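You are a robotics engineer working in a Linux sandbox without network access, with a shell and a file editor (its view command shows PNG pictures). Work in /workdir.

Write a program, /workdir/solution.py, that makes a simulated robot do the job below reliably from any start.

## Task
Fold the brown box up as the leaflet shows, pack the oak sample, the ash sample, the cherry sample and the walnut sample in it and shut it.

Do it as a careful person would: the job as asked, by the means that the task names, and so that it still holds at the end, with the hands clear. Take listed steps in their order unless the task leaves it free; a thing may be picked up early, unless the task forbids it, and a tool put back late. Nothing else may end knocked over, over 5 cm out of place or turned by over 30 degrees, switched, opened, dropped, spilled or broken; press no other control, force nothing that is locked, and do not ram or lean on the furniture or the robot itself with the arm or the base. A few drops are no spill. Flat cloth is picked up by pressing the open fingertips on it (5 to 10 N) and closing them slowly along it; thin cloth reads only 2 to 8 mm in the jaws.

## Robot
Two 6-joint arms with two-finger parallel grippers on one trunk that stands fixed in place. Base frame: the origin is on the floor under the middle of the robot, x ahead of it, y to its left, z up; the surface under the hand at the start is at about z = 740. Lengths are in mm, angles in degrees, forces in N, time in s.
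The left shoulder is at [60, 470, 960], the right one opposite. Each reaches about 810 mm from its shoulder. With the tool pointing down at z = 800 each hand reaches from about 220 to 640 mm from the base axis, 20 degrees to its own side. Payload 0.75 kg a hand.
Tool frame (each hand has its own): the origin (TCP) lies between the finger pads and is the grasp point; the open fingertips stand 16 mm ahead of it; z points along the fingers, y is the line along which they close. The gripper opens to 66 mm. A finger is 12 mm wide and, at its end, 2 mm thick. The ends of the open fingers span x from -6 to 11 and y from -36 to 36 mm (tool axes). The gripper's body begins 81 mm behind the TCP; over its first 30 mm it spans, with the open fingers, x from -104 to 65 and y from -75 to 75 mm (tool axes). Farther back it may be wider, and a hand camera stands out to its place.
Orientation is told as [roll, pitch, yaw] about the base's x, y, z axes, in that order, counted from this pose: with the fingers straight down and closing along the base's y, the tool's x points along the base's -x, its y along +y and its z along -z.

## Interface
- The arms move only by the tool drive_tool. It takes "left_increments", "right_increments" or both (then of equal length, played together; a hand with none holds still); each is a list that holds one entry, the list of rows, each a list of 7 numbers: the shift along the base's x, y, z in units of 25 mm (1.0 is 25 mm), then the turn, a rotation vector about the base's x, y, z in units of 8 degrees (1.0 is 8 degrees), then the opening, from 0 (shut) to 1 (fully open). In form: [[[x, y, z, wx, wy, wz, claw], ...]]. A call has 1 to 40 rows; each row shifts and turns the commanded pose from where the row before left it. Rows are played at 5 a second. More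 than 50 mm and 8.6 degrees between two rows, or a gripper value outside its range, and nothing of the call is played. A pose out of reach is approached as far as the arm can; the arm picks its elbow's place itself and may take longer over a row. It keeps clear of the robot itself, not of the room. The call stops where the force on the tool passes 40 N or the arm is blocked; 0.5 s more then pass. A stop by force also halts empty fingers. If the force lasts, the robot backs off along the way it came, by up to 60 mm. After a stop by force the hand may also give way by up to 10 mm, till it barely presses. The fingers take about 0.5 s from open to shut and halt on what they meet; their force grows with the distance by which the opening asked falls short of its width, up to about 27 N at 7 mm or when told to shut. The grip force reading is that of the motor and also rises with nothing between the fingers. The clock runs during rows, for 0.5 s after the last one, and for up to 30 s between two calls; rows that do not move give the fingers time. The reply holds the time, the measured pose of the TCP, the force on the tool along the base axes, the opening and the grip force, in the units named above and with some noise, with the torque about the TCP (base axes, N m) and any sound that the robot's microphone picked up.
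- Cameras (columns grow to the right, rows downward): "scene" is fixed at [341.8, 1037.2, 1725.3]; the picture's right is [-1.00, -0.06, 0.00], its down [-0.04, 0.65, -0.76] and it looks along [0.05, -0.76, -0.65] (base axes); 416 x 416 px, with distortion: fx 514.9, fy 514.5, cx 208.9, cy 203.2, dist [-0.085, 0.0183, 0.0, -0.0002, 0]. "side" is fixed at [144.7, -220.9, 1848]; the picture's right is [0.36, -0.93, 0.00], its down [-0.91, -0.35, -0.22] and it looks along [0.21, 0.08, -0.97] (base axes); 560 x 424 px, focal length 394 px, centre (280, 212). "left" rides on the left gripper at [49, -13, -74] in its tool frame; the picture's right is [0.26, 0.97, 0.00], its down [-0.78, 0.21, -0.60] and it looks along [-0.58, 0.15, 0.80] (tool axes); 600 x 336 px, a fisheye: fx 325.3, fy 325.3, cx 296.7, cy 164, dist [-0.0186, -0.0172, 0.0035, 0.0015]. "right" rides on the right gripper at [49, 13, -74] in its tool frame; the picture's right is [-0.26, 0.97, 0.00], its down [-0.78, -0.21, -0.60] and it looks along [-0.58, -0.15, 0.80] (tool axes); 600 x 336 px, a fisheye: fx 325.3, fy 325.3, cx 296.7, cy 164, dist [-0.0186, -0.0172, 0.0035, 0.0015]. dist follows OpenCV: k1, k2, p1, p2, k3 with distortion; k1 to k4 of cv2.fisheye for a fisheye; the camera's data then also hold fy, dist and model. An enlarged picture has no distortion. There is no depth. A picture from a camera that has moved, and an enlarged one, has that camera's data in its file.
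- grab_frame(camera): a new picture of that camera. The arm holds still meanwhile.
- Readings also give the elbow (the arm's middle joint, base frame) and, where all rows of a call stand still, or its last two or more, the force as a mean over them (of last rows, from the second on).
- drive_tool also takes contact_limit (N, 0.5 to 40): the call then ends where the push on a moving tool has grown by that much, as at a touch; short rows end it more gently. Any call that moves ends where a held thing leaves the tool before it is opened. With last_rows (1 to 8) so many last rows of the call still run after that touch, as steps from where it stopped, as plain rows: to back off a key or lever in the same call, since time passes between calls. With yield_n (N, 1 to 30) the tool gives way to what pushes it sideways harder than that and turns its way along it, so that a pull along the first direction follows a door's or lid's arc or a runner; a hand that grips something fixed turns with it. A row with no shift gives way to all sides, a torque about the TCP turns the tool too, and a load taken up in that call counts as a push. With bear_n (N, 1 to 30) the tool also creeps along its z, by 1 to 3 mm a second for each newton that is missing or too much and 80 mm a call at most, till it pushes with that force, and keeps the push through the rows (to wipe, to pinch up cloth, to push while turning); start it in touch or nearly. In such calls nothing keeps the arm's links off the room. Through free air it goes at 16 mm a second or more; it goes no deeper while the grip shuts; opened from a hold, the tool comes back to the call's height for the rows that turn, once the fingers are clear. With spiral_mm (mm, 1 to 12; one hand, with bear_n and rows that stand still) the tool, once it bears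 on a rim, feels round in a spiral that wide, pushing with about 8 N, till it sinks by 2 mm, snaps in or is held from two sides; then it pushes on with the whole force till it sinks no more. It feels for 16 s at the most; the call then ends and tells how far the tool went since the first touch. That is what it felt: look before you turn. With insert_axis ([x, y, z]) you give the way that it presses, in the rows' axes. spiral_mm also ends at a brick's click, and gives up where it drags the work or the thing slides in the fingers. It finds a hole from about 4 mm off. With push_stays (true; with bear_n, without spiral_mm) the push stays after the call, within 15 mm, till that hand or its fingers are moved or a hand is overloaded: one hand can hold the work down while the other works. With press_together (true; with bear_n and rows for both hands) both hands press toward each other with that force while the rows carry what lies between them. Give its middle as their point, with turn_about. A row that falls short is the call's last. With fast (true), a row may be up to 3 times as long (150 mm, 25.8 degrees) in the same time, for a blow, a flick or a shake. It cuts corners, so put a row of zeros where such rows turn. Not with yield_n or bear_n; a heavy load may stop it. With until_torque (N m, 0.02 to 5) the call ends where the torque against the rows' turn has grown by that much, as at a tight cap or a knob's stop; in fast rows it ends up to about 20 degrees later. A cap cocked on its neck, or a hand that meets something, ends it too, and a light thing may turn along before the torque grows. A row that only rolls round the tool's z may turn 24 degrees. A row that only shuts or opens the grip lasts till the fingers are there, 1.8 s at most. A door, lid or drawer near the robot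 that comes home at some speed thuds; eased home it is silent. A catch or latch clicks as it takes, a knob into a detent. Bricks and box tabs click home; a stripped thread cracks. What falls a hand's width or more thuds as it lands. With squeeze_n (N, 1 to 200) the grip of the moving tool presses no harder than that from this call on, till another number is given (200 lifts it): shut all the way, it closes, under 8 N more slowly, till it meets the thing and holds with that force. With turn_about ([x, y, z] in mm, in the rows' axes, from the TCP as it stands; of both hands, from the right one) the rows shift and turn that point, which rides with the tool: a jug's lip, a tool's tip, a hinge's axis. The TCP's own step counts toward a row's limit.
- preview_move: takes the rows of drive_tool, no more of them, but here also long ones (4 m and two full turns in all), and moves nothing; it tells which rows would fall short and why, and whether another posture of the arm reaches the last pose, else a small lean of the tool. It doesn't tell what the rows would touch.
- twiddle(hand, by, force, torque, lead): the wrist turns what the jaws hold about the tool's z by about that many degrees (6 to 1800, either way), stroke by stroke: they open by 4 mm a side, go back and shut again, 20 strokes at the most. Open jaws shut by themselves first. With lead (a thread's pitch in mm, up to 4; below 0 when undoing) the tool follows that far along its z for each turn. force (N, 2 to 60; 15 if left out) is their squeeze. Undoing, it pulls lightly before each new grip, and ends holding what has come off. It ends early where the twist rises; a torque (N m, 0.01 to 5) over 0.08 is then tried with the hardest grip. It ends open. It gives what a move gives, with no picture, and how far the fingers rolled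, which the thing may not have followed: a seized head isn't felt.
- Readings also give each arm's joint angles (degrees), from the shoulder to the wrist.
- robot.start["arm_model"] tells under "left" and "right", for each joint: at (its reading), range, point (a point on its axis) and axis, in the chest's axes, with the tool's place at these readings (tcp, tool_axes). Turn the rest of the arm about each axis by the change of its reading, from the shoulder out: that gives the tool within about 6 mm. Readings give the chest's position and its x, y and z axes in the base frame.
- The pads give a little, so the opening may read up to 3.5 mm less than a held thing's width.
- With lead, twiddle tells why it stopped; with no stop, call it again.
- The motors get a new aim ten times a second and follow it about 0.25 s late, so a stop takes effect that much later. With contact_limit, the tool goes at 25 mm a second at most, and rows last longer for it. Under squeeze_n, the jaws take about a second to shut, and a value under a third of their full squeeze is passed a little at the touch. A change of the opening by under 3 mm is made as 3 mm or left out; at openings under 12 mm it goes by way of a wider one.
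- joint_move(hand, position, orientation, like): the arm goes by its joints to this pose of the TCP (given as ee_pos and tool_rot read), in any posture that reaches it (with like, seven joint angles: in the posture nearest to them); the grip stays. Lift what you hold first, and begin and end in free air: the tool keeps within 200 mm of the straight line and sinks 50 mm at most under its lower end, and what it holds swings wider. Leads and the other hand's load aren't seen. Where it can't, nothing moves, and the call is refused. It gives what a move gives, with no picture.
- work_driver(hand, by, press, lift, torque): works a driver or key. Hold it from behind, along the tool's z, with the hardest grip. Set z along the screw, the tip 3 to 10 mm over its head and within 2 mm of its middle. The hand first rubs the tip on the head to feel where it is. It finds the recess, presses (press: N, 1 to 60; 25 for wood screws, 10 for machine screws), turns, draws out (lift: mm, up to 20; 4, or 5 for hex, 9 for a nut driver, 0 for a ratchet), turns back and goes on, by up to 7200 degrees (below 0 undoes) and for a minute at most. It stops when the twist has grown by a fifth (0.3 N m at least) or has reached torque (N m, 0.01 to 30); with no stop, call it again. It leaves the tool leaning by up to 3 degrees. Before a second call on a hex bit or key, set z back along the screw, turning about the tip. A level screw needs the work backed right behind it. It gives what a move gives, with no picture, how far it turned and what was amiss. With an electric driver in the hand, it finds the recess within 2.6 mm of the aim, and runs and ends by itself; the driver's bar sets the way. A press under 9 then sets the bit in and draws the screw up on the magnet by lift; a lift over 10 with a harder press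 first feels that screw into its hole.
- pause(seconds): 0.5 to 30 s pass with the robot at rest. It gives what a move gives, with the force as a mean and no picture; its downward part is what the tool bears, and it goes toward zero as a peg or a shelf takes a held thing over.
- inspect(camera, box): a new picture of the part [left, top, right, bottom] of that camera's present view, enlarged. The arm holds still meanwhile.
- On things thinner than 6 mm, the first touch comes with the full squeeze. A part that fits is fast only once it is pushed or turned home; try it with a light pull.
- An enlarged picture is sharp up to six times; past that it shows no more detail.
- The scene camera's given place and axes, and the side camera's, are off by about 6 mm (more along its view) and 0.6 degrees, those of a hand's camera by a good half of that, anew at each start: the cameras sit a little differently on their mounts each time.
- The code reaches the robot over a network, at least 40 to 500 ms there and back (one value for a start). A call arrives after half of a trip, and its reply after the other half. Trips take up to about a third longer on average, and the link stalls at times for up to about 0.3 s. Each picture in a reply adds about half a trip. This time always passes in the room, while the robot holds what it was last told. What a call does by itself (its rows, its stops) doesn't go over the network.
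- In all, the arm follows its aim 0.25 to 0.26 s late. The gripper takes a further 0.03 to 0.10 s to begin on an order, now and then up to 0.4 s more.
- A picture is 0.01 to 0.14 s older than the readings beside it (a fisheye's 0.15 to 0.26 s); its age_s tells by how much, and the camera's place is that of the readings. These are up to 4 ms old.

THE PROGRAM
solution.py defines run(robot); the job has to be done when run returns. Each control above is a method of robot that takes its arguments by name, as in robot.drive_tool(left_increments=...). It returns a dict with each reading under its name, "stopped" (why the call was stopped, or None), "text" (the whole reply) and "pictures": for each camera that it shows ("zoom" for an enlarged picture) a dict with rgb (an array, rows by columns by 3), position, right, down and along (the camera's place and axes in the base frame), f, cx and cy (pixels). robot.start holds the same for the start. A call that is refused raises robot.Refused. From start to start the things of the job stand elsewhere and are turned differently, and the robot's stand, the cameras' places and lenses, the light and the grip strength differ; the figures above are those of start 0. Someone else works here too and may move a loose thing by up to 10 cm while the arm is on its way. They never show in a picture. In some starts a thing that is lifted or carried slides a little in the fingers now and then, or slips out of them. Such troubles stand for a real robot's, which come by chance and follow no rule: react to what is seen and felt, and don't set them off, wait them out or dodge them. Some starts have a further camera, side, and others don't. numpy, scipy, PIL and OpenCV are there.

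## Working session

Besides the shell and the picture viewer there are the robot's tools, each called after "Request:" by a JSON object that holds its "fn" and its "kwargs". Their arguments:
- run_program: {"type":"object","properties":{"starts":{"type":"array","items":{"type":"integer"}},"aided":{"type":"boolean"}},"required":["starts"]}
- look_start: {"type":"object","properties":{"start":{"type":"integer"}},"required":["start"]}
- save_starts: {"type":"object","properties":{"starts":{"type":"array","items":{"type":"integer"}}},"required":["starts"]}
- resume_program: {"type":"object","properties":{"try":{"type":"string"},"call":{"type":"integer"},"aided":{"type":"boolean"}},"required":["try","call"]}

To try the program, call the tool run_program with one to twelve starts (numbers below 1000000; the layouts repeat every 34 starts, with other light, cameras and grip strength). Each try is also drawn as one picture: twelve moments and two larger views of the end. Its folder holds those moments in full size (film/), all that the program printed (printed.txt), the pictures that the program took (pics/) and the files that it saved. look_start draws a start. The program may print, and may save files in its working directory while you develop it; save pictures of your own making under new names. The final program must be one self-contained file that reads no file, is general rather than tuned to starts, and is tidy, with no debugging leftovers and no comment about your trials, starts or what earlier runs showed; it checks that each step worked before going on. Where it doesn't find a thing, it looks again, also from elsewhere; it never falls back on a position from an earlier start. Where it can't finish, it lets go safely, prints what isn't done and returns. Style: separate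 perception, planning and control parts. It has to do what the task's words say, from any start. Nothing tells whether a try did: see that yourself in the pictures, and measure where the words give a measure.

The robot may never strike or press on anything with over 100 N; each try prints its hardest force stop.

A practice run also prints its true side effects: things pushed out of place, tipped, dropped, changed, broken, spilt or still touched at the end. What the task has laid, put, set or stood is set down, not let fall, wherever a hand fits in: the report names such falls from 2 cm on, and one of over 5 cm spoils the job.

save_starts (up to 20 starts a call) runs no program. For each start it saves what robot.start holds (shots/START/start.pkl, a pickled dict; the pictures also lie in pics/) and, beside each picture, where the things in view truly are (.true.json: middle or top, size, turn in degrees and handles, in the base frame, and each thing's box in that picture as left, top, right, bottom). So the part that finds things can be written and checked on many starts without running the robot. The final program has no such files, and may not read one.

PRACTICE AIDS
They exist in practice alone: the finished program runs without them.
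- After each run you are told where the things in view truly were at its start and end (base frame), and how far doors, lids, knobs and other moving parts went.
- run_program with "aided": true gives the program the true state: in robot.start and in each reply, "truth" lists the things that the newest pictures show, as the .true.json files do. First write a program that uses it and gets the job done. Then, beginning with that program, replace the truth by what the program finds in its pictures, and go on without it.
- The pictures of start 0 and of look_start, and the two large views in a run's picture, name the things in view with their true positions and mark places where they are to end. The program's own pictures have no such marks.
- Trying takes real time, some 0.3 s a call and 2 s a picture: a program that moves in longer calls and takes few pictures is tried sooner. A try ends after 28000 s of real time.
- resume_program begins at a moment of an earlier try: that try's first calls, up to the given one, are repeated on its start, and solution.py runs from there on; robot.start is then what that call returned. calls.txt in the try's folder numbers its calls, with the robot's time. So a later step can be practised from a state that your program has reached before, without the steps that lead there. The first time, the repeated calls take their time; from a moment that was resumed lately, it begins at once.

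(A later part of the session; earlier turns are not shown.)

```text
start 623068: the program ran to its end; ended at 1030 s after 507 calls; force stops 0; side effects: none; picture: runs/092_start623068/film.png
truly, at the start (base frame, mm): brown box middle [425.0, 43.0, 741.0], turned -176.0 degrees; oak sample middle [490.0, 362.0, 750.0], turned -153.0 degrees; brown box inside top [425.0, 41.0, 743.0], turned -176.0 degrees; ash sample middle [432.0, -440.0, 750.0], turned -91.0 degrees; cherry sample middle [378.0, 518.0, 750.0], turned 39.0 degrees; walnut sample middle [648.0, -359.0, 750.0], turned -98.0 degrees; brown box right back ear middle [322.0, -82.0, 741.0], turned to 0.0 degrees (shut 90.0, open 0.0); brown box right lid wing middle [341.0, -196.0, 741.0], turned to 0.0 degrees (shut 90.0, open 0.0); brown box lid middle [442.0, -185.0, 741.0], turned to 0.0 degrees (shut 90.0, open 0.0); brown box back wall middle [434.0, -74.0, 741.0], turned to -0.0 degrees (shut 90.0, open 0.0); brown box right front ear middle [305.0, 151.0, 741.0], turned to -0.0 degrees (shut 90.0, open 0.0); brown box right side middle [313.0, 34.0, 741.0], turned to 0.0 degrees (shut 90.0, open 0.0); brown box front wall middle [416.0, 159.0, 741.0], turned to -0.0 degrees (shut 90.0, open 0.0); brown box wall top middle [414.0, 187.0, 741.0], turned to -0.0 degrees (shut 90.0, open 0.0); brown box inner wall middle [411.0, 215.0, 741.0], turned to 0.0 degrees (shut 90.0, open 0.0); brown box lid flap middle [450.0, -292.0, 741.0], turned to 0.0 degrees (shut 90.0, open 0.0)
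truly, at the end (base frame, mm): brown box middle [401.0, 62.0, 741.0], turned 180.0 degrees; oak sample middle [431.0, 96.0, 753.0], turned 90.0 degrees; brown box inside top [401.0, 60.0, 743.0], turned 180.0 degrees; ash sample middle [432.0, 9.0, 753.0], turned -91.0 degrees; cherry sample middle [370.0, 96.0, 753.0], turned -90.0 degrees; walnut sample middle [369.0, 11.0, 753.0], turned -91.0 degrees; brown box lid flap middle [398.0, -265.0, 770.0], turned to 51.8 degrees (shut 90.0, open 0.0); brown box wall top middle [401.0, 150.0, 792.0], turned to 83.1 degrees (shut 90.0, open 0.0); brown box left lid wing middle [477.0, -169.0, 768.0], turned to 102.3 degrees (shut 90.0, open 0.0); brown box lid middle [399.0, -166.0, 749.0], turned to -1.4 degrees (shut 90.0, open 0.0); brown box right lid wing middle [321.0, -168.0, 768.0], turned to 101.9 degrees (shut 90.0, open 0.0); brown box front wall middle [402.0, 154.0, 767.0], turned to 89.5 degrees (shut 90.0, open 0.0); brown box inner wall middle [401.0, 146.0, 768.0], turned to 96.0 degrees (shut 90.0, open 0.0); brown box right side middle [314.0, 62.0, 767.0], turned to 88.9 degrees (shut 90.0, open 0.0); brown box left side middle [487.0, 61.0, 767.0], turned to 90.4 degrees (shut 90.0, open 0.0); brown box back wall middle [400.0, -55.0, 743.0], turned to 4.1 degrees (shut 90.0, open 0.0)
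truly, parts that move: brown box right back ear turns from 90 (shut) to 0 (open) degrees: 0 at the start, -25.5 to 152.1 on the way, 87.6 at the end; brown box right lid wing turns from 90 (shut) to 0 (open) degrees: 0 at the start, 0 to 172 on the way, 101.9 at the end; brown box lid turns from 90 (shut) to 0 (open) degrees: 0 at the start, -2.2 to 7.2 on the way, -1.4 at the end; brown box back wall turns from 90 (shut) to 0 (open) degrees: -0 at the start, -0.2 to 89.3 on the way, 4.1 at the end; brown box right front ear turns from 90 (shut) to 0 (open) degrees: -0 at the start, -25.5 to 137.7 on the way, 89.6 at the end; brown box right side turns from 90 (shut) to 0 (open) degrees: 0 at the start, 0 to 145.4 on the way, 88.9 at the end; brown box front wall turns from 90 (shut) to 0 (open) degrees: -0 at the start, -0.3 to 90.5 on the way, 89.5 at the end; brown box wall top turns from 90 (shut) to 0 (open) degrees: -0 at the start, -0 to 101.2 on the way, 83.1 at the end

start 632052: the program ran to its end; ended at 1064 s after 553 calls; force stops 0; side effects: none; picture: runs/092_start632052/film.png
truly, at the start (base frame, mm): brown box middle [336.0, -14.0, 741.0], turned 28.0 degrees; oak sample middle [389.0, 420.0, 750.0], turned -113.0 degrees; brown box inside top [336.0, -13.0, 743.0], turned 28.0 degrees; ash sample middle [401.0, -345.0, 750.0], turned 4.0 degrees; cherry sample middle [426.0, 293.0, 750.0], turned -124.0 degrees; walnut sample middle [609.0, -286.0, 750.0], turned -19.0 degrees; brown box right back ear middle [379.0, 141.0, 741.0], turned to 0.0 degrees (shut 90.0, open 0.0); brown box right lid wing middle [316.0, 238.0, 741.0], turned to 0.0 degrees (shut 90.0, open 0.0); brown box back wall middle [281.0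, 89.0, 741.0], turned to -0.0 degrees (shut 90.0, open 0.0); brown box right side middle [435.0, 39.0, 741.0], turned to 0.0 degrees (shut 90.0, open 0.0); brown box lid middle [228.0, 187.0, 741.0], turned to 0.0 degrees (shut 90.0, open 0.0); brown box inner wall middle [418.0, -166.0, 741.0], turned to 0.0 degrees (shut 90.0, open 0.0); brown box wall top middle [405.0, -142.0, 741.0], turned to -0.0 degrees (shut 90.0, open 0.0); brown box left front ear middle [294.0, -170.0, 741.0], turned to -0.0 degrees (shut 90.0, open 0.0); brown box front wall middle [392.0, -117.0, 741.0], turned to -0.0 degrees (shut 90.0, open 0.0); brown box lid flap middle [177.0, 281.0, 741.0], turned to 0.0 degrees (shut 90.0, open 0.0)
truly, at the end (base frame, mm): brown box middle [394.0, -63.0, 741.0], turned 2.0 degrees; oak sample middle [422.0, -17.0, 753.0], turned 92.0 degrees; brown box inside top [394.0, -62.0, 743.0], turned 2.0 degrees; ash sample middle [424.0, -100.0, 753.0], turned 92.0 degrees; cherry sample middle [361.0, -21.0, 753.0], turned 92.0 degrees; walnut sample middle [363.0, -102.0, 753.0], turned 92.0 degrees; brown box lid flap middle [380.0, 263.0, 770.0], turned to 50.8 degrees (shut 90.0, open 0.0); brown box right lid wing middle [462.0, 170.0, 769.0], turned to 102.2 degrees (shut 90.0, open 0.0); brown box wall top middle [398.0, -152.0, 792.0], turned to 82.3 degrees (shut 90.0, open 0.0); brown box lid middle [384.0, 164.0, 749.0], turned to -1.4 degrees (shut 90.0, open 0.0); brown box front wall middle [398.0, -155.0, 767.0], turned to 89.5 degrees (shut 90.0, open 0.0); brown box left lid wing middle [306.0, 163.0, 769.0], turned to 101.8 degrees (shut 90.0, open 0.0); brown box inner wall middle [398.0, -148.0, 768.0], turned to 96.8 degrees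 (shut 90.0, open 0.0); brown box left side middle [307.0, -67.0, 767.0], turned to 88.8 degrees (shut 90.0, open 0.0); brown box right side middle [480.0, -60.0, 767.0], turned to 91.0 degrees (shut 90.0, open 0.0); brown box back wall middle [389.0, 53.0, 743.0], turned to 4.2 degrees (shut 90.0, open 0.0)
truly, parts that move: brown box right back ear turns from 90 (shut) to 0 (open) degrees: 0 at the start, -26.1 to 165.1 on the way, 95.2 at the end; brown box right lid wing turns from 90 (shut) to 0 (open) degrees: 0 at the start, -0.1 to 172 on the way, 102.2 at the end; brown box back wall turns from 90 (shut) to 0 (open) degrees: -0 at the start, -0.2 to 89.1 on the way, 4.2 at the end; brown box right side turns from 90 (shut) to 0 (open) degrees: 0 at the start, 0 to 145.7 on the way, 91 at the end; brown box lid turns from 90 (shut) to 0 (open) degrees: 0 at the start, -2.5 to 7.4 on the way, -1.4 at the end; brown box inner wall turns from 90 (shut) to 0 (open) degrees: 0 at the start, -1.4 to 111.5 on the way, 96.8 at the end; brown box wall top turns from 90 (shut) to 0 (open) degrees: -0 at the start, -0 to 107.6 on the way, 82.3 at the end; brown box left front ear turns from 90 (shut) to 0 (open) degrees: -0 at the start, -28.5 to 136.7 on the way, 89.6 at the end

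start 892547: the program ran to its end; ended at 1133 s after 570 calls; force stops 0; side effects: none; picture: runs/092_start892547/film.png
truly, at the start (base frame, mm): brown box middle [474.0, -86.0, 741.0], turned 23.0 degrees; oak sample middle [425.0, 358.0, 750.0], turned -84.0 degrees; brown box inside top [474.0, -84.0, 743.0], turned 23.0 degrees; ash sample middle [641.0, -370.0, 750.0], turned 140.0 degrees; cherry sample middle [611.0, 168.0, 750.0], turned 174.0 degrees; walnut sample middle [272.0, -443.0, 750.0], turned 115.0 degrees; brown box left lid wing middle [290.0, 87.0, 741.0], turned to 0.0 degrees (shut 90.0, open 0.0); brown box left front ear middle [418.0, -238.0, 741.0], turned to -0.0 degrees (shut 90.0, open 0.0); brown box left back ear middle [326.0, -23.0, 741.0], turned to 0.0 degrees (shut 90.0, open 0.0); brown box lid middle [385.0, 124.0, 741.0], turned to 0.0 degrees (shut 90.0, open 0.0); brown box left side middle [372.0, -130.0, 741.0], turned to 0.0 degrees (shut 90.0, open 0.0); brown box back wall middle [428.0, 22.0, 741.0], turned to -0.0 degrees (shut 90.0, open 0.0); brown box lid flap middle [343.0, 222.0, 741.0], turned to 0.0 degrees (shut 90.0, open 0.0); brown box front wall middle [520.0, -193.0, 741.0], turned to -0.0 degrees (shut 90.0, open 0.0); brown box wall top middle [532.0, -219.0, 741.0], turned to -0.0 degrees (shut 90.0, open 0.0); brown box inner wall middle [543.0, -245.0, 741.0], turned to 0.0 degrees (shut 90.0, open 0.0)
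truly, at the end (base frame, mm): brown box middle [399.0, -60.0, 741.0], turned 2.0 degrees; oak sample middle [430.0, -12.0, 753.0], turned -88.0 degrees; brown box inside top [399.0, -59.0, 743.0], turned 2.0 degrees; ash sample middle [433.0, -93.0, 753.0], turned -88.0 degrees; cherry sample middle [365.0, -13.0, 753.0], turned 92.0 degrees; walnut sample middle [370.0, -95.0, 753.0], turned 92.0 degrees; brown box lid flap middle [386.0, 266.0, 770.0], turned to 51.2 degrees (shut 90.0, open 0.0); brown box right lid wing middle [468.0, 173.0, 768.0], turned to 101.9 degrees (shut 90.0, open 0.0); brown box lid middle [390.0, 167.0, 749.0], turned to -1.4 degrees (shut 90.0, open 0.0); brown box wall top middle [403.0, -149.0, 791.0], turned to 93.2 degrees (shut 90.0, open 0.0); brown box left lid wing middle [311.0, 167.0, 769.0], turned to 99.2 degrees (shut 90.0, open 0.0); brown box front wall middle [403.0, -152.0, 767.0], turned to 89.4 degrees (shut 90.0, open 0.0); brown box left front ear middle [346.0, -151.0, 767.0], turned to 89.6 degrees (shut 90.0, open 0.0); brown box inner wall middle [403.0, -145.0, 766.0], turned to 86.0 degrees (shut 90.0, open 0.0); brown box left side middle [313.0, -64.0, 767.0], turned to 89.6 degrees (shut 90.0, open 0.0); brown box back wall middle [395.0, 56.0, 743.0], turned to 4.1 degrees (shut 90.0, open 0.0)
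truly, parts that move: brown box left lid wing turns from 90 (shut) to 0 (open) degrees: 0 at the start, 0 to 167.5 on the way, 99.2 at the end; brown box left front ear turns from 90 (shut) to 0 (open) degrees: -0 at the start, -18.1 to 142.8 on the way, 89.6 at the end; brown box left back ear turns from 90 (shut) to 0 (open) degrees: 0 at the start, -18 to 152.1 on the way, 87.8 at the end; brown box lid turns from 90 (shut) to 0 (open) degrees: 0 at the start, -2.7 to 7.8 on the way, -1.4 at the end; brown box left side turns from 90 (shut) to 0 (open) degrees: 0 at the start, 0 to 142.7 on the way, 89.6 at the end; brown box back wall turns from 90 (shut) to 0 (open) degrees: -0 at the start, -0.4 to 89.1 on the way, 4.1 at the end; brown box lid flap turns from 90 (shut) to 0 (open) degrees: 0 at the start, -16.9 to 107.9 on the way, 51.2 at the end; brown box front wall turns from 90 (shut) to 0 (open) degrees: -0 at the start, -0.3 to 90.5 on the way, 89.4 at the end

start 666262: the program ran to its end; ended at 1135 s after 542 calls; force stops 0; side effects: none; picture: runs/092_start666262/film.png
truly, at the start (base frame, mm): brown box middle [440.0, 14.0, 741.0], turned -170.0 degrees; oak sample middle [307.0, 247.0, 750.0], turned -8.0 degrees; brown box inside top [441.0, 12.0, 743.0], turned -170.0 degrees; ash sample middle [484.0, -466.0, 750.0], turned 29.0 degrees; cherry sample middle [496.0, 326.0, 750.0], turned -113.0 degrees; walnut sample middle [311.0, -475.0, 750.0], turned -152.0 degrees; brown box right lid wing middle [382.0, -232.0, 741.0], turned to 0.0 degrees (shut 90.0, open 0.0); brown box right back ear middle [351.0, -121.0, 741.0], turned to 0.0 degrees (shut 90.0, open 0.0); brown box right front ear middle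 [310.0, 109.0, 741.0], turned to -0.0 degrees (shut 90.0, open 0.0); brown box lid middle [481.0, -211.0, 741.0], turned to 0.0 degrees (shut 90.0, open 0.0); brown box front wall middle [419.0, 129.0, 741.0], turned to -0.0 degrees (shut 90.0, open 0.0); brown box right side middle [330.0, -6.0, 741.0], turned to 0.0 degrees (shut 90.0, open 0.0); brown box back wall middle [461.0, -101.0, 741.0], turned to -0.0 degrees (shut 90.0, open 0.0); brown box wall top middle [414.0, 157.0, 741.0], turned to -0.0 degrees (shut 90.0, open 0.0); brown box inner wall middle [409.0, 184.0, 741.0], turned to 0.0 degrees (shut 90.0, open 0.0); brown box lid flap middle [500.0, -316.0, 741.0], turned to 0.0 degrees (shut 90.0, open 0.0)
truly, at the end (base frame, mm): brown box middle [398.0, 61.0, 741.0], turned 178.0 degrees; oak sample middle [428.0, 95.0, 753.0], turned -91.0 degrees; brown box inside top [398.0, 59.0, 743.0], turned 178.0 degrees; ash sample middle [425.0, 13.0, 753.0], turned 89.0 degrees; cherry sample middle [367.0, 98.0, 753.0], turned 88.0 degrees; walnut sample middle [365.0, 12.0, 753.0], turned 88.0 degrees; brown box lid flap middle [388.0, -265.0, 771.0], turned to 51.8 degrees (shut 90.0, open 0.0); brown box left lid wing middle [468.0, -172.0, 769.0], turned to 102.4 degrees (shut 90.0, open 0.0); brown box lid middle [391.0, -167.0, 750.0], turned to -1.4 degrees (shut 90.0, open 0.0); brown box wall top middle [400.0, 149.0, 792.0], turned to 89.0 degrees (shut 90.0, open 0.0); brown box right lid wing middle [313.0, -167.0, 769.0], turned to 101.3 degrees (shut 90.0, open 0.0); brown box front wall middle [400.0, 153.0, 767.0], turned to 89.4 degrees (shut 90.0, open 0.0); brown box inner wall middle [400.0, 145.0, 767.0], turned to 90.2 degrees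 (shut 90.0, open 0.0); brown box right side middle [311.0, 63.0, 767.0], turned to 89.1 degrees (shut 90.0, open 0.0); brown box back wall middle [394.0, -56.0, 743.0], turned to 4.3 degrees (shut 90.0, open 0.0); brown box left side middle [484.0, 58.0, 767.0], turned to 89.9 degrees (shut 90.0, open 0.0)
truly, parts that move: brown box right lid wing turns from 90 (shut) to 0 (open) degrees: 0 at the start, 0 to 170.9 on the way, 101.3 at the end; brown box right back ear turns from 90 (shut) to 0 (open) degrees: 0 at the start, -26.7 to 155.1 on the way, 89.7 at the end; brown box right front ear turns from 90 (shut) to 0 (open) degrees: -0 at the start, -26.7 to 140.7 on the way, 89.6 at the end; brown box lid turns from 90 (shut) to 0 (open) degrees: 0 at the start, -2.7 to 7.3 on the way, -1.4 at the end; brown box front wall turns from 90 (shut) to 0 (open) degrees: -0 at the start, -0.3 to 90.5 on the way, 89.4 at the end; brown box right side turns from 90 (shut) to 0 (open) degrees: 0 at the start, 0 to 145.9 on the way, 89.1 at the end; brown box back wall turns from 90 (shut) to 0 (open) degrees: -0 at the start, -0.2 to 89.8 on the way, 4.3 at the end; brown box wall top turns from 90 (shut) to 0 (open) degrees: -0 at the start, -0 to 113.9 on the way, 89 at the end

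start 306497: the program ran to its end; ended at 1164 s after 542 calls; force stops 0; side effects: none; picture: runs/092_start306497/film.png
truly, at the start (base frame, mm): brown box middle [348.0, 35.0, 741.0], turned 37.0 degrees; oak sample middle [425.0, 321.0, 750.0], turned -89.0 degrees; brown box inside top [347.0, 36.0, 743.0], turned 37.0 degrees; ash sample middle [614.0, -209.0, 750.0], turned 74.0 degrees; cherry sample middle [422.0, 453.0, 750.0], turned -13.0 degrees; walnut sample middle [277.0, -235.0, 750.0], turned -31.0 degrees; brown box front wall middle [418.0, -59.0, 741.0], turned to -0.0 degrees (shut 90.0, open 0.0); brown box left front ear middle [329.0, -126.0, 741.0], turned to -0.0 degrees (shut 90.0, open 0.0); brown box left side middle [259.0, -32.0, 741.0], turned to 0.0 degrees (shut 90.0, open 0.0); brown box wall top middle [435.0, -82.0, 741.0], turned to -0.0 degrees (shut 90.0, open 0.0); brown box inner wall middle [452.0, -104.0, 741.0], turned to 0.0 degrees (shut 90.0, open 0.0); brown box right lid wing middle [290.0, 281.0, 741.0], turned to 0.0 degrees (shut 90.0, open 0.0); brown box right back ear middle [368.0, 194.0, 741.0], turned to 0.0 degrees (shut 90.0, open 0.0); brown box right front ear middle [508.0, 7.0, 741.0], turned to -0.0 degrees (shut 90.0, open 0.0); brown box right side middle [437.0, 102.0, 741.0], turned to 0.0 degrees (shut 90.0, open 0.0); brown box back wall middle [278.0, 128.0, 741.0], turned to -0.0 degrees (shut 90.0, open 0.0)
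truly, at the end (base frame, mm): brown box middle [397.0, -70.0, 741.0], turned 0.0 degrees; oak sample middle [425.0, -23.0, 753.0], turned -89.0 degrees; brown box inside top [397.0, -68.0, 743.0], turned 0.0 degrees; ash sample middle [428.0, -99.0, 753.0], turned 90.0 degrees; cherry sample middle [363.0, -25.0, 753.0], turned -89.0 degrees; walnut sample middle [365.0, -103.0, 753.0], turned 90.0 degrees; brown box lid flap middle [395.0, 256.0, 770.0], turned to 52.7 degrees (shut 90.0, open 0.0); brown box wall top middle [397.0, -159.0, 792.0], turned to 86.9 degrees (shut 90.0, open 0.0); brown box right lid wing middle [473.0, 161.0, 768.0], turned to 102.4 degrees (shut 90.0, open 0.0); brown box lid middle [396.0, 158.0, 749.0], turned to -1.4 degrees (shut 90.0, open 0.0); brown box left lid wing middle [317.0, 160.0, 769.0], turned to 101.1 degrees (shut 90.0, open 0.0); brown box front wall middle [397.0, -162.0, 767.0], turned to 89.4 degrees (shut 90.0, open 0.0); brown box inner wall middle [397.0, -155.0, 767.0], turned to 92.3 degrees (shut 90.0, open 0.0); brown box left side middle [310.0, -70.0, 767.0], turned to 89.0 degrees (shut 90.0, open 0.0); brown box right side middle [484.0, -70.0, 767.0], turned to 89.0 degrees (shut 90.0, open 0.0); brown box back wall middle [396.0, 47.0, 743.0], turned to 4.1 degrees (shut 90.0, open 0.0)
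truly, parts that move: brown box front wall turns from 90 (shut) to 0 (open) degrees: -0 at the start, -0.3 to 90.5 on the way, 89.4 at the end; brown box left front ear turns from 90 (shut) to 0 (open) degrees: -0 at the start, -27.9 to 141.5 on the way, 89.6 at the end; brown box left side turns from 90 (shut) to 0 (open) degrees: 0 at the start, 0 to 146.6 on the way, 89 at the end; brown box wall top turns from 90 (shut) to 0 (open) degrees: -0 at the start, -0 to 112 on the way, 86.9 at the end; brown box inner wall turns from 90 (shut) to 0 (open) degrees: 0 at the start, -1.4 to 110.6 on the way, 92.3 at the end; brown box right lid wing turns from 90 (shut) to 0 (open) degrees: 0 at the start, -0.1 to 172 on the way, 102.4 at the end; brown box right back ear turns from 90 (shut) to 0 (open) degrees: 0 at the start, -30.6 to 154.8 on the way, 89.5 at the end; brown box right front ear turns from 90 (shut) to 0 (open) degrees: -0 at the start, -30.6 to 152.1 on the way, 89.6 at the end

start 902367: the program ran to its end; ended at 1176 s after 548 calls; force stops 0; side effects: none; picture: runs/092_start902367/film.png
truly, at the start (base frame, mm): brown box middle [470.0, -93.0, 741.0], turned 35.0 degrees; oak sample middle [445.0, 416.0, 750.0], turned 41.0 degrees; brown box inside top [469.0, -91.0, 743.0], turned 35.0 degrees; ash sample middle [666.0, -391.0, 750.0], turned -19.0 degrees; cherry sample middle [492.0, 261.0, 750.0], turned -163.0 degrees; walnut sample middle [509.0, -397.0, 750.0], turned 81.0 degrees; brown box left lid wing middle [253.0, 39.0, 741.0], turned to 0.0 degrees (shut 90.0, open 0.0); brown box left side middle [378.0, -157.0, 741.0], turned to 0.0 degrees (shut 90.0, open 0.0); brown box lid middle [338.0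, 94.0, 741.0], turned to 0.0 degrees (shut 90.0, open 0.0); brown box left front ear middle [446.0, -253.0, 741.0], turned to -0.0 degrees (shut 90.0, open 0.0); brown box lid flap middle [277.0, 182.0, 741.0], turned to 0.0 degrees (shut 90.0, open 0.0); brown box left back ear middle [312.0, -62.0, 741.0], turned to 0.0 degrees (shut 90.0, open 0.0); brown box back wall middle [402.0, 3.0, 741.0], turned to -0.0 degrees (shut 90.0, open 0.0); brown box right lid wing middle [420.0, 155.0, 741.0], turned to 0.0 degrees (shut 90.0, open 0.0); brown box front wall middle [537.0, -188.0, 741.0], turned to -0.0 degrees (shut 90.0, open 0.0); brown box wall top middle [553.0, -211.0, 741.0], turned to -0.0 degrees (shut 90.0, open 0.0)
truly, at the end (base frame, mm): brown box middle [397.0, -63.0, 741.0], turned 1.0 degrees; oak sample middle [422.0, -14.0, 753.0], turned -89.0 degrees; brown box inside top [397.0, -61.0, 743.0], turned 1.0 degrees; ash sample middle [428.0, -94.0, 753.0], turned 91.0 degrees; cherry sample middle [360.0, -17.0, 753.0], turned 92.0 degrees; walnut sample middle [365.0, -99.0, 753.0], turned 91.0 degrees; brown box lid flap middle [389.0, 260.0, 791.0], turned to 51.3 degrees (shut 90.0, open 0.0); brown box right lid wing middle [469.0, 167.0, 779.0], turned to 102.5 degrees (shut 90.0, open 0.0); brown box wall top middle [399.0, -151.0, 792.0], turned to 82.4 degrees (shut 90.0, open 0.0); brown box lid middle [391.0, 164.0, 759.0], turned to 4.0 degrees (shut 90.0, open 0.0); brown box left lid wing middle [314.0, 163.0, 779.0], turned to 102.2 degrees (shut 90.0, open 0.0); brown box front wall middle [399.0, -154.0, 767.0], turned to 89.5 degrees (shut 90.0, open 0.0); brown box inner wall middle [399.0, -147.0, 768.0], turned to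 96.7 degrees (shut 90.0, open 0.0); brown box left side middle [310.0, -65.0, 767.0], turned to 88.8 degrees (shut 90.0, open 0.0); brown box right side middle [483.0, -60.0, 767.0], turned to 89.9 degrees (shut 90.0, open 0.0); brown box back wall middle [394.0, 54.0, 744.0], turned to 5.0 degrees (shut 90.0, open 0.0)
truly, parts that move: brown box left lid wing turns from 90 (shut) to 0 (open) degrees: 0 at the start, 0 to 171.8 on the way, 102.2 at the end; brown box left side turns from 90 (shut) to 0 (open) degrees: 0 at the start, 0 to 143.9 on the way, 88.8 at the end; brown box lid turns from 90 (shut) to 0 (open) degrees: 0 at the start, -0.5 to 15.8 on the way, 4 at the end; brown box left front ear turns from 90 (shut) to 0 (open) degrees: -0 at the start, -21.2 to 140.3 on the way, 89.6 at the end; brown box lid flap turns from 90 (shut) to 0 (open) degrees: 0 at the start, -18 to 108.1 on the way, 51.3 at the end; brown box left back ear turns from 90 (shut) to 0 (open) degrees: 0 at the start, -21.2 to 154.3 on the way, 89.2 at the end; brown box back wall turns from 90 (shut) to 0 (open) degrees: -0 at the start, -0.2 to 81.5 on the way, 5 at the end; brown box right lid wing turns from 90 (shut) to 0 (open) degrees: 0 at the start, 0 to 172 on the way, 102.5 at the end

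start 905653: the program ran to its end; ended at 1115 s after 541 calls; force stops 0; side effects: none; picture: runs/092_start905653/film.png
truly, at the start (base frame, mm): brown box middle [303.0, -35.0, 741.0], turned 14.0 degrees; oak sample middle [498.0, 356.0, 750.0], turned 4.0 degrees; brown box inside top [302.0, -34.0, 743.0], turned 14.0 degrees; ash sample middle [338.0, -299.0, 750.0], turned -54.0 degrees; cherry sample middle [474.0, 227.0, 750.0], turned -148.0 degrees; walnut sample middle [429.0, -270.0, 750.0], turned -65.0 degrees; brown box right lid wing middle [343.0, 214.0, 741.0], turned to 0.0 degrees (shut 90.0, open 0.0); brown box right back ear middle [382.0, 105.0, 741.0], turned to 0.0 degrees (shut 90.0, open 0.0); brown box lid middle [246.0, 186.0, 741.0], turned to 0.0 degrees (shut 90.0, open 0.0); brown box back wall middle [274.0, 78.0, 741.0], turned to -0.0 degrees (shut 90.0, open 0.0); brown box inner wall middle [346.0, -203.0, 741.0], turned to 0.0 degrees (shut 90.0, open 0.0); brown box wall top middle [339.0, -176.0, 741.0], turned to -0.0 degrees (shut 90.0, open 0.0); brown box right side middle [411.0, -8.0, 741.0], turned to 0.0 degrees (shut 90.0, open 0.0); brown box front wall middle [332.0, -148.0, 741.0], turned to -0.0 degrees (shut 90.0, open 0.0); brown box lid flap middle [219.0, 289.0, 741.0], turned to 0.0 degrees (shut 90.0, open 0.0); brown box right front ear middle [440.0, -121.0, 741.0], turned to -0.0 degrees (shut 90.0, open 0.0)
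truly, at the end (base frame, mm): brown box middle [397.0, -60.0, 741.0], turned -1.0 degrees; oak sample middle [427.0, -10.0, 753.0], turned -91.0 degrees; brown box inside top [397.0, -58.0, 743.0], turned -1.0 degrees; ash sample middle [427.0, -94.0, 753.0], turned 90.0 degrees; cherry sample middle [366.0, -9.0, 753.0], turned 89.0 degrees; walnut sample middle [365.0, -93.0, 753.0], turned -90.0 degrees; brown box lid flap middle [400.0, 266.0, 770.0], turned to 51.5 degrees (shut 90.0, open 0.0); brown box left lid wing middle [321.0, 171.0, 769.0], turned to 102.2 degrees (shut 90.0, open 0.0); brown box lid middle [399.0, 168.0, 749.0], turned to -1.4 degrees (shut 90.0, open 0.0); brown box right lid wing middle [477.0, 170.0, 769.0], turned to 102.5 degrees (shut 90.0, open 0.0); brown box wall top middle [396.0, -148.0, 792.0], turned to 87.9 degrees (shut 90.0, open 0.0); brown box front wall middle [396.0, -152.0, 767.0], turned to 89.4 degrees (shut 90.0, open 0.0); brown box inner wall middle [396.0, -145.0, 767.0], turned to 91.3 degrees (shut 90.0, open 0.0); brown box right side middle [484.0, -61.0, 767.0], turned to 89.1 degrees (shut 90.0, open 0.0); brown box back wall middle [398.0, 57.0, 743.0], turned to 4.2 degrees (shut 90.0, open 0.0); brown box left side middle [310.0, -59.0, 767.0], turned to 89.1 degrees (shut 90.0, open 0.0)
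truly, parts that move: brown box right lid wing turns from 90 (shut) to 0 (open) degrees: 0 at the start, 0 to 172 on the way, 102.5 at the end; brown box right back ear turns from 90 (shut) to 0 (open) degrees: 0 at the start, -42.7 to 152.4 on the way, 88.1 at the end; brown box lid turns from 90 (shut) to 0 (open) degrees: 0 at the start, -2.6 to 7.3 on the way, -1.4 at the end; brown box back wall turns from 90 (shut) to 0 (open) degrees: -0 at the start, -0.2 to 89.6 on the way, 4.2 at the end; brown box inner wall turns from 90 (shut) to 0 (open) degrees: 0 at the start, -0.1 to 110.3 on the way, 91.3 at the end; brown box wall top turns from 90 (shut) to 0 (open) degrees: -0 at the start, -0 to 109.2 on the way, 87.9 at the end; brown box right side turns from 90 (shut) to 0 (open) degrees: 0 at the start, 0 to 150.6 on the way, 89.1 at the end; brown box front wall turns from 90 (shut) to 0 (open) degrees: -0 at the start, -0.3 to 90.5 on the way, 89.4 at the end

start 759574: the program ran to its end; ended at 511 s after 242 calls; force stops 1, the hardest at 40 N; side effects: none; picture: runs/092_start759574/film.png
truly, at the start (base frame, mm): brown box middle [419.0, -121.0, 741.0], turned 12.0 degrees; oak sample middle [430.0, 376.0, 750.0], turned -134.0 degrees; brown box inside top [419.0, -119.0, 743.0], turned 12.0 degrees; ash sample middle [352.0, -419.0, 750.0], turned 23.0 degrees; cherry sample middle [501.0, 247.0, 750.0], turned -27.0 degrees; walnut sample middle [526.0, -366.0, 750.0], turned 126.0 degrees; brown box lid middle [372.0, 102.0, 741.0], turned to 0.0 degrees (shut 90.0, open 0.0); brown box left lid wing middle [272.0, 84.0, 741.0], turned to 0.0 degrees (shut 90.0, open 0.0); brown box back wall middle [395.0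, -7.0, 741.0], turned to -0.0 degrees (shut 90.0, open 0.0); brown box lid flap middle [350.0, 207.0, 741.0], turned to 0.0 degrees (shut 90.0, open 0.0); brown box left back ear middle [286.0, -31.0, 741.0], turned to 0.0 degrees (shut 90.0, open 0.0); brown box right lid wing middle [470.0, 127.0, 741.0], turned to 0.0 degrees (shut 90.0, open 0.0); brown box left front ear middle [335.0, -259.0, 741.0], turned to -0.0 degrees (shut 90.0, open 0.0); brown box right back ear middle [504.0, 16.0, 741.0], turned to 0.0 degrees (shut 90.0, open 0.0); brown box left side middle [310.0, -144.0, 741.0], turned to 0.0 degrees (shut 90.0, open 0.0); brown box front wall middle [444.0, -235.0, 741.0], turned to -0.0 degrees (shut 90.0, open 0.0)
truly, at the end (base frame, mm): brown box middle [400.0, -70.0, 741.0], turned -1.0 degrees; oak sample middle [430.0, 376.0, 750.0], turned -134.0 degrees; brown box inside top [400.0, -68.0, 743.0], turned -1.0 degrees; ash sample middle [352.0, -419.0, 750.0], turned 23.0 degrees; cherry sample middle [520.0, 313.0, 750.0], turned -19.0 degrees; walnut sample middle [514.0, -386.0, 750.0], turned -170.0 degrees; brown box lid flap middle [405.0, 265.0, 742.0], turned to 0.1 degrees (shut 90.0, open 0.0); brown box inner wall middle [398.0, -243.0, 742.0], turned to -0.0 degrees (shut 90.0, open 0.0); brown box wall top middle [398.0, -215.0, 742.0], turned to -0.0 degrees (shut 90.0, open 0.0); brown box front wall middle [399.0, -187.0, 742.0], turned to 0.2 degrees (shut 90.0, open 0.0); brown box right front ear middle [503.0, -189.0, 759.0], turned to -0.0 degrees (shut 90.0, open 0.0); brown box lid middle [403.0, 158.0, 742.0], turned to -0.0 degrees (shut 90.0, open 0.0); brown box left front ear middle [287.0, -186.0, 742.0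], turned to 0.3 degrees (shut 90.0, open 0.0); brown box left lid wing middle [302.0, 163.0, 742.0], turned to 0.2 degrees (shut 90.0, open 0.0); brown box right lid wing middle [505.0, 160.0, 742.0], turned to 0.3 degrees (shut 90.0, open 0.0); brown box right side middle [505.0, -71.0, 759.0], turned to 43.7 degrees (shut 90.0, open 0.0)
truly, parts that move: brown box lid turns from 90 (shut) to 0 (open) degrees: 0 at the start, -0.5 to 0 on the way, -0 at the end; brown box left lid wing turns from 90 (shut) to 0 (open) degrees: 0 at the start, 0 to 0.3 on the way, 0.2 at the end; brown box back wall turns from 90 (shut) to 0 (open) degrees: -0 at the start, -0 to 0.5 on the way, 0 at the end; brown box lid flap turns from 90 (shut) to 0 (open) degrees: 0 at the start, 0 to 0.1 on the way, 0.1 at the end; brown box left back ear turns from 90 (shut) to 0 (open) degrees: 0 at the start, 0 to 0.3 on the way, 0.3 at the end; brown box right lid wing turns from 90 (shut) to 0 (open) degrees: 0 at the start, 0 to 0.4 on the way, 0.3 at the end; brown box left front ear turns from 90 (shut) to 0 (open) degrees: -0 at the start, -0 to 0.4 on the way, 0.3 at the end; brown box right back ear turns from 90 (shut) to 0 (open) degrees: 0 at the start, 0 to 0.1 on the way, 0.1 at the end

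start 859386: the program ran to its end; ended at 1343 s after 613 calls; force stops 1, the hardest at 53 N; side effects: none; picture: runs/092_start859386/film.png
truly, at the start (base frame, mm): brown box middle [398.0, -232.0, 741.0], turned -9.0 degrees; oak sample middle [395.0, 304.0, 750.0], turned 64.0 degrees; brown box inside top [398.0, -230.0, 743.0], turned -9.0 degrees; ash sample middle [335.0, -484.0, 750.0], turned -164.0 degrees; cherry sample middle [535.0, 169.0, 750.0], turned -121.0 degrees; walnut sample middle [650.0, -445.0, 750.0], turned -173.0 degrees; brown box left lid wing middle [334.0, 13.0, 741.0], turned to 0.0 degrees (shut 90.0, open 0.0); brown box left back ear middle [306.0, -99.0, 741.0], turned to 0.0 degrees (shut 90.0, open 0.0); brown box inner wall middle [370.0, -403.0, 741.0], turned to 0.0 degrees (shut 90.0, open 0.0); brown box wall top middle [375.0, -375.0, 741.0], turned to -0.0 degrees (shut 90.0, open 0.0); brown box front wall middle [379.0, -347.0, 741.0], turned to -0.0 degrees (shut 90.0, open 0.0); brown box right front ear middle [489.0, -365.0, 741.0], turned to -0.0 degrees (shut 90.0, open 0.0); brown box lid middle [434.0, -6.0, 741.0], turned to 0.0 degrees (shut 90.0, open 0.0); brown box back wall middle [416.0, -116.0, 741.0], turned to -0.0 degrees (shut 90.0, open 0.0); brown box lid flap middle [451.0, 99.0, 741.0], turned to 0.0 degrees (shut 90.0, open 0.0); brown box left front ear middle [269.0, -330.0, 741.0], turned to -0.0 degrees (shut 90.0, open 0.0)
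truly, at the end (base frame, mm): brown box middle [396.0, -62.0, 741.0], turned 1.0 degrees; oak sample middle [425.0, -13.0, 753.0], turned 91.0 degrees; brown box inside top [396.0, -61.0, 743.0], turned 1.0 degrees; ash sample middle [428.0, -94.0, 753.0], turned 92.0 degrees; cherry sample middle [363.0, -13.0, 753.0], turned 91.0 degrees; walnut sample middle [367.0, -95.0, 753.0], turned -89.0 degrees; brown box lid flap middle [388.0, 264.0, 770.0], turned to 50.7 degrees (shut 90.0, open 0.0); brown box right lid wing middle [468.0, 170.0, 768.0], turned to 102.5 degrees (shut 90.0, open 0.0); brown box lid middle [390.0, 166.0, 749.0], turned to -1.4 degrees (shut 90.0, open 0.0); brown box wall top middle [398.0, -151.0, 792.0], turned to 89.1 degrees (shut 90.0, open 0.0); brown box left lid wing middle [312.0, 166.0, 768.0], turned to 102.4 degrees (shut 90.0, open 0.0); brown box front wall middle [398.0, -154.0, 767.0], turned to 89.4 degrees (shut 90.0, open 0.0); brown box inner wall middle [398.0, -147.0, 767.0], turned to 90.0 degrees (shut 90.0, open 0.0); brown box left side middle [309.0, -65.0, 767.0], turned to 89.4 degrees (shut 90.0, open 0.0); brown box back wall middle [393.0, 54.0, 743.0], turned to 4.1 degrees (shut 90.0, open 0.0); brown box right side middle [483.0, -60.0, 767.0], turned to 89.2 degrees (shut 90.0, open 0.0)
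truly, parts that move: brown box left lid wing turns from 90 (shut) to 0 (open) degrees: 0 at the start, 0 to 172 on the way, 102.4 at the end; brown box left back ear turns from 90 (shut) to 0 (open) degrees: 0 at the start, -29.8 to 151.9 on the way, 87.7 at the end; brown box inner wall turns from 90 (shut) to 0 (open) degrees: 0 at the start, -1.4 to 111.5 on the way, 90 at the end; brown box wall top turns from 90 (shut) to 0 (open) degrees: -0 at the start, -0 to 107.9 on the way, 89.1 at the end; brown box front wall turns from 90 (shut) to 0 (open) degrees: -0 at the start, -0.2 to 90.5 on the way, 89.4 at the end; brown box right front ear turns from 90 (shut) to 0 (open) degrees: -0 at the start, -20.8 to 149.3 on the way, 89.6 at the end; brown box lid turns from 90 (shut) to 0 (open) degrees: 0 at the start, -2.6 to 7.8 on the way, -1.4 at the end; brown box back wall turns from 90 (shut) to 0 (open) degrees: -0 at the start, -0.2 to 89.3 on the way, 4.1 at the end
```

```bash
cd /workdir; for d in runs/092_start*; do echo "## $d"; grep "While\|STOP\|FAILED\|Trace" $d/out.txt | cut -c1-170; done
```

```text
## runs/092_start306497
STOP stopped in row 4 (left hand): the held thing left the tool; the commanded pose is now the measured one []
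While lifting the lid: the back stays at only 4.0 degrees.
While lifting the lid: the back stays at only 4.0 degrees.
While lifting the lid: the back stays at only 4.0 degrees.
FAILED 22 lifting the lid
## runs/092_start479264
STOP stopped in row 5 (left hand): the force on the tool passed its limit at 40 N (the readings are from after the stop); the commanded pose is now the measured one []
While laying the blank out: stopped in row 5 (left hand): the force on the tool passed its limit at 40 N (the readings are from after the stop); the commanded pose is now
While folding the flap: the flap stays at only 10 degrees.
While lifting the lid: the back stays at only 4.0 degrees.
While lifting the lid: the back stays at only 4.0 degrees.
While lifting the lid: the back stays at only 4.0 degrees.
FAILED 22 lifting the lid
## runs/092_start585293
STOP stopped in row 4 (right hand): the force on the tool passed its limit at 40 N (the readings are from after the stop); the commanded pose is now the measured one []
While laying the blank out: stopped in row 4 (right hand): the force on the tool passed its limit at 40 N (the readings are from after the stop); the commanded pose is no
STOP stopped in row 3 (left hand): the held thing left the tool; the commanded pose is now the measured one []
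While lifting the lid: the back stays at only 4.0 degrees.
While lifting the lid: the back stays at only 4.0 degrees.
While lifting the lid: the back stays at only 4.0 degrees.
FAILED 22 lifting the lid
## runs/092_start623068
While lifting the lid: the back stays at only 4.0 degrees.
While lifting the lid: the back stays at only 4.0 degrees.
While lifting the lid: the back stays at only 4.0 degrees.
FAILED 22 lifting the lid
## runs/092_start632052
STOP stopped in row 4 (right hand): the held thing left the tool; the commanded pose is now the measured one []
While lifting the lid: the back stays at only 4.0 degrees.
While lifting the lid: the back stays at only 4.0 degrees.
While lifting the lid: the back stays at only 4.0 degrees.
FAILED 22 lifting the lid
## runs/092_start639579
STOP stopped in row 3 (right hand): the held thing left the tool; the commanded pose is now the measured one []
While lifting the lid: the back stays at only 4.0 degrees.
While lifting the lid: the back stays at only 4.0 degrees.
While lifting the lid: the back stays at only 4.0 degrees.
FAILED 22 lifting the lid
## runs/092_start666262
While lifting the lid: the back stays at only 4.0 degrees.
While lifting the lid: the back stays at only 4.0 degrees.
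While lifting the lid: the back stays at only 4.0 degrees.
FAILED 22 lifting the lid
## runs/092_start759574
While raising the far side: the side+ does not come off the table.
While raising the far side: the side+ does not come off the table.
STOP stopped in row 1 (right hand): the force on the tool passed its limit at 40 N (the readings are from after the stop); the commanded pose is now the measured one []
While raising the far side: stopped in row 1 (right hand): the force on the tool passed its limit at 40 N (the readings are from after the stop); the commanded pose is no
FAILED 3 raising the far side
## runs/092_start859386
STOP stopped in row 5 (right hand): the held thing left the tool; the commanded pose is now the measured one []
STOP stopped in row 3 (right hand): the held thing left the tool; the commanded pose is now the measured one []
STOP stopped in row 3 (left hand): the force on the tool passed its limit at 53 N (the readings are from after the stop); the commanded pose is now the measured one []
While folding the flap: stopped in row 3 (left hand): the force on the tool passed its limit at 53 N (the readings are from after the stop); the commanded pose is now the
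While lifting the lid: the back stays at only 4.0 degrees.
While lifting the lid: the back stays at only 4.0 degrees.
While lifting the lid: the back stays at only 4.0 degrees.
FAILED 22 lifting the lid
## runs/092_start892547
STOP stopped in row 3 (right hand): the held thing left the tool; the commanded pose is now the measured one []
STOP stopped in row 3 (right hand): the held thing left the tool; the commanded pose is now the measured one []
While folding the far back ear: the back ear+ stays at only -18 degrees.
While lifting the lid: the back stays at only 4.0 degrees.
While lifting the lid: the back stays at only 4.0 degrees.
While lifting the lid: the back stays at only 4.0 degrees.
FAILED 22 lifting the lid
## runs/092_start902367
STOP stopped in row 3 (right hand): the held thing left the tool; the commanded pose is now the measured one []
While lifting the lid: the back stays at only 8.0 degrees.
While lifting the lid: the back stays at only 8.0 degrees.
While lifting the lid: the back stays at only 8.0 degrees.
FAILED 22 lifting the lid
## runs/092_start905653
STOP stopped in row 3 (right hand): the held thing left the tool; the commanded pose is now the measured one []
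While lifting the lid: the back stays at only 4.0 degrees.
While lifting the lid: the back stays at only 4.0 degrees.
While lifting the lid: the back stays at only 4.0 degrees.
FAILED 22 lifting the lid
```

```bash
cd /workdir; W=210 ./log.sh 092 623068 22 24 | head -70; cat log.sh
```

```text
# log.sh RUN START FROM TO [exclude]
awk -v a=$3 -v b=$4 '/^== /{s=$2} s>=a&&s<=b' /workdir/runs/$(printf %03d $1)_start$2/out.txt | grep -v "${5:-^xxx}" | sed 's/\b[lr]s=\(89\|90\)//g; s/\b[lr]fe=\(89\|90\)//g; s/\b[lr]be=-\?[0-3]\b//g; s/  */ /g; s/\[ /[/g' | cut -c1-${W:-170}./log.sh: line 2: printf: 092: invalid octal number
awk: fatal: cannot open file `/workdir/runs/000_start623068/out.txt' for reading: No such file or directory
```

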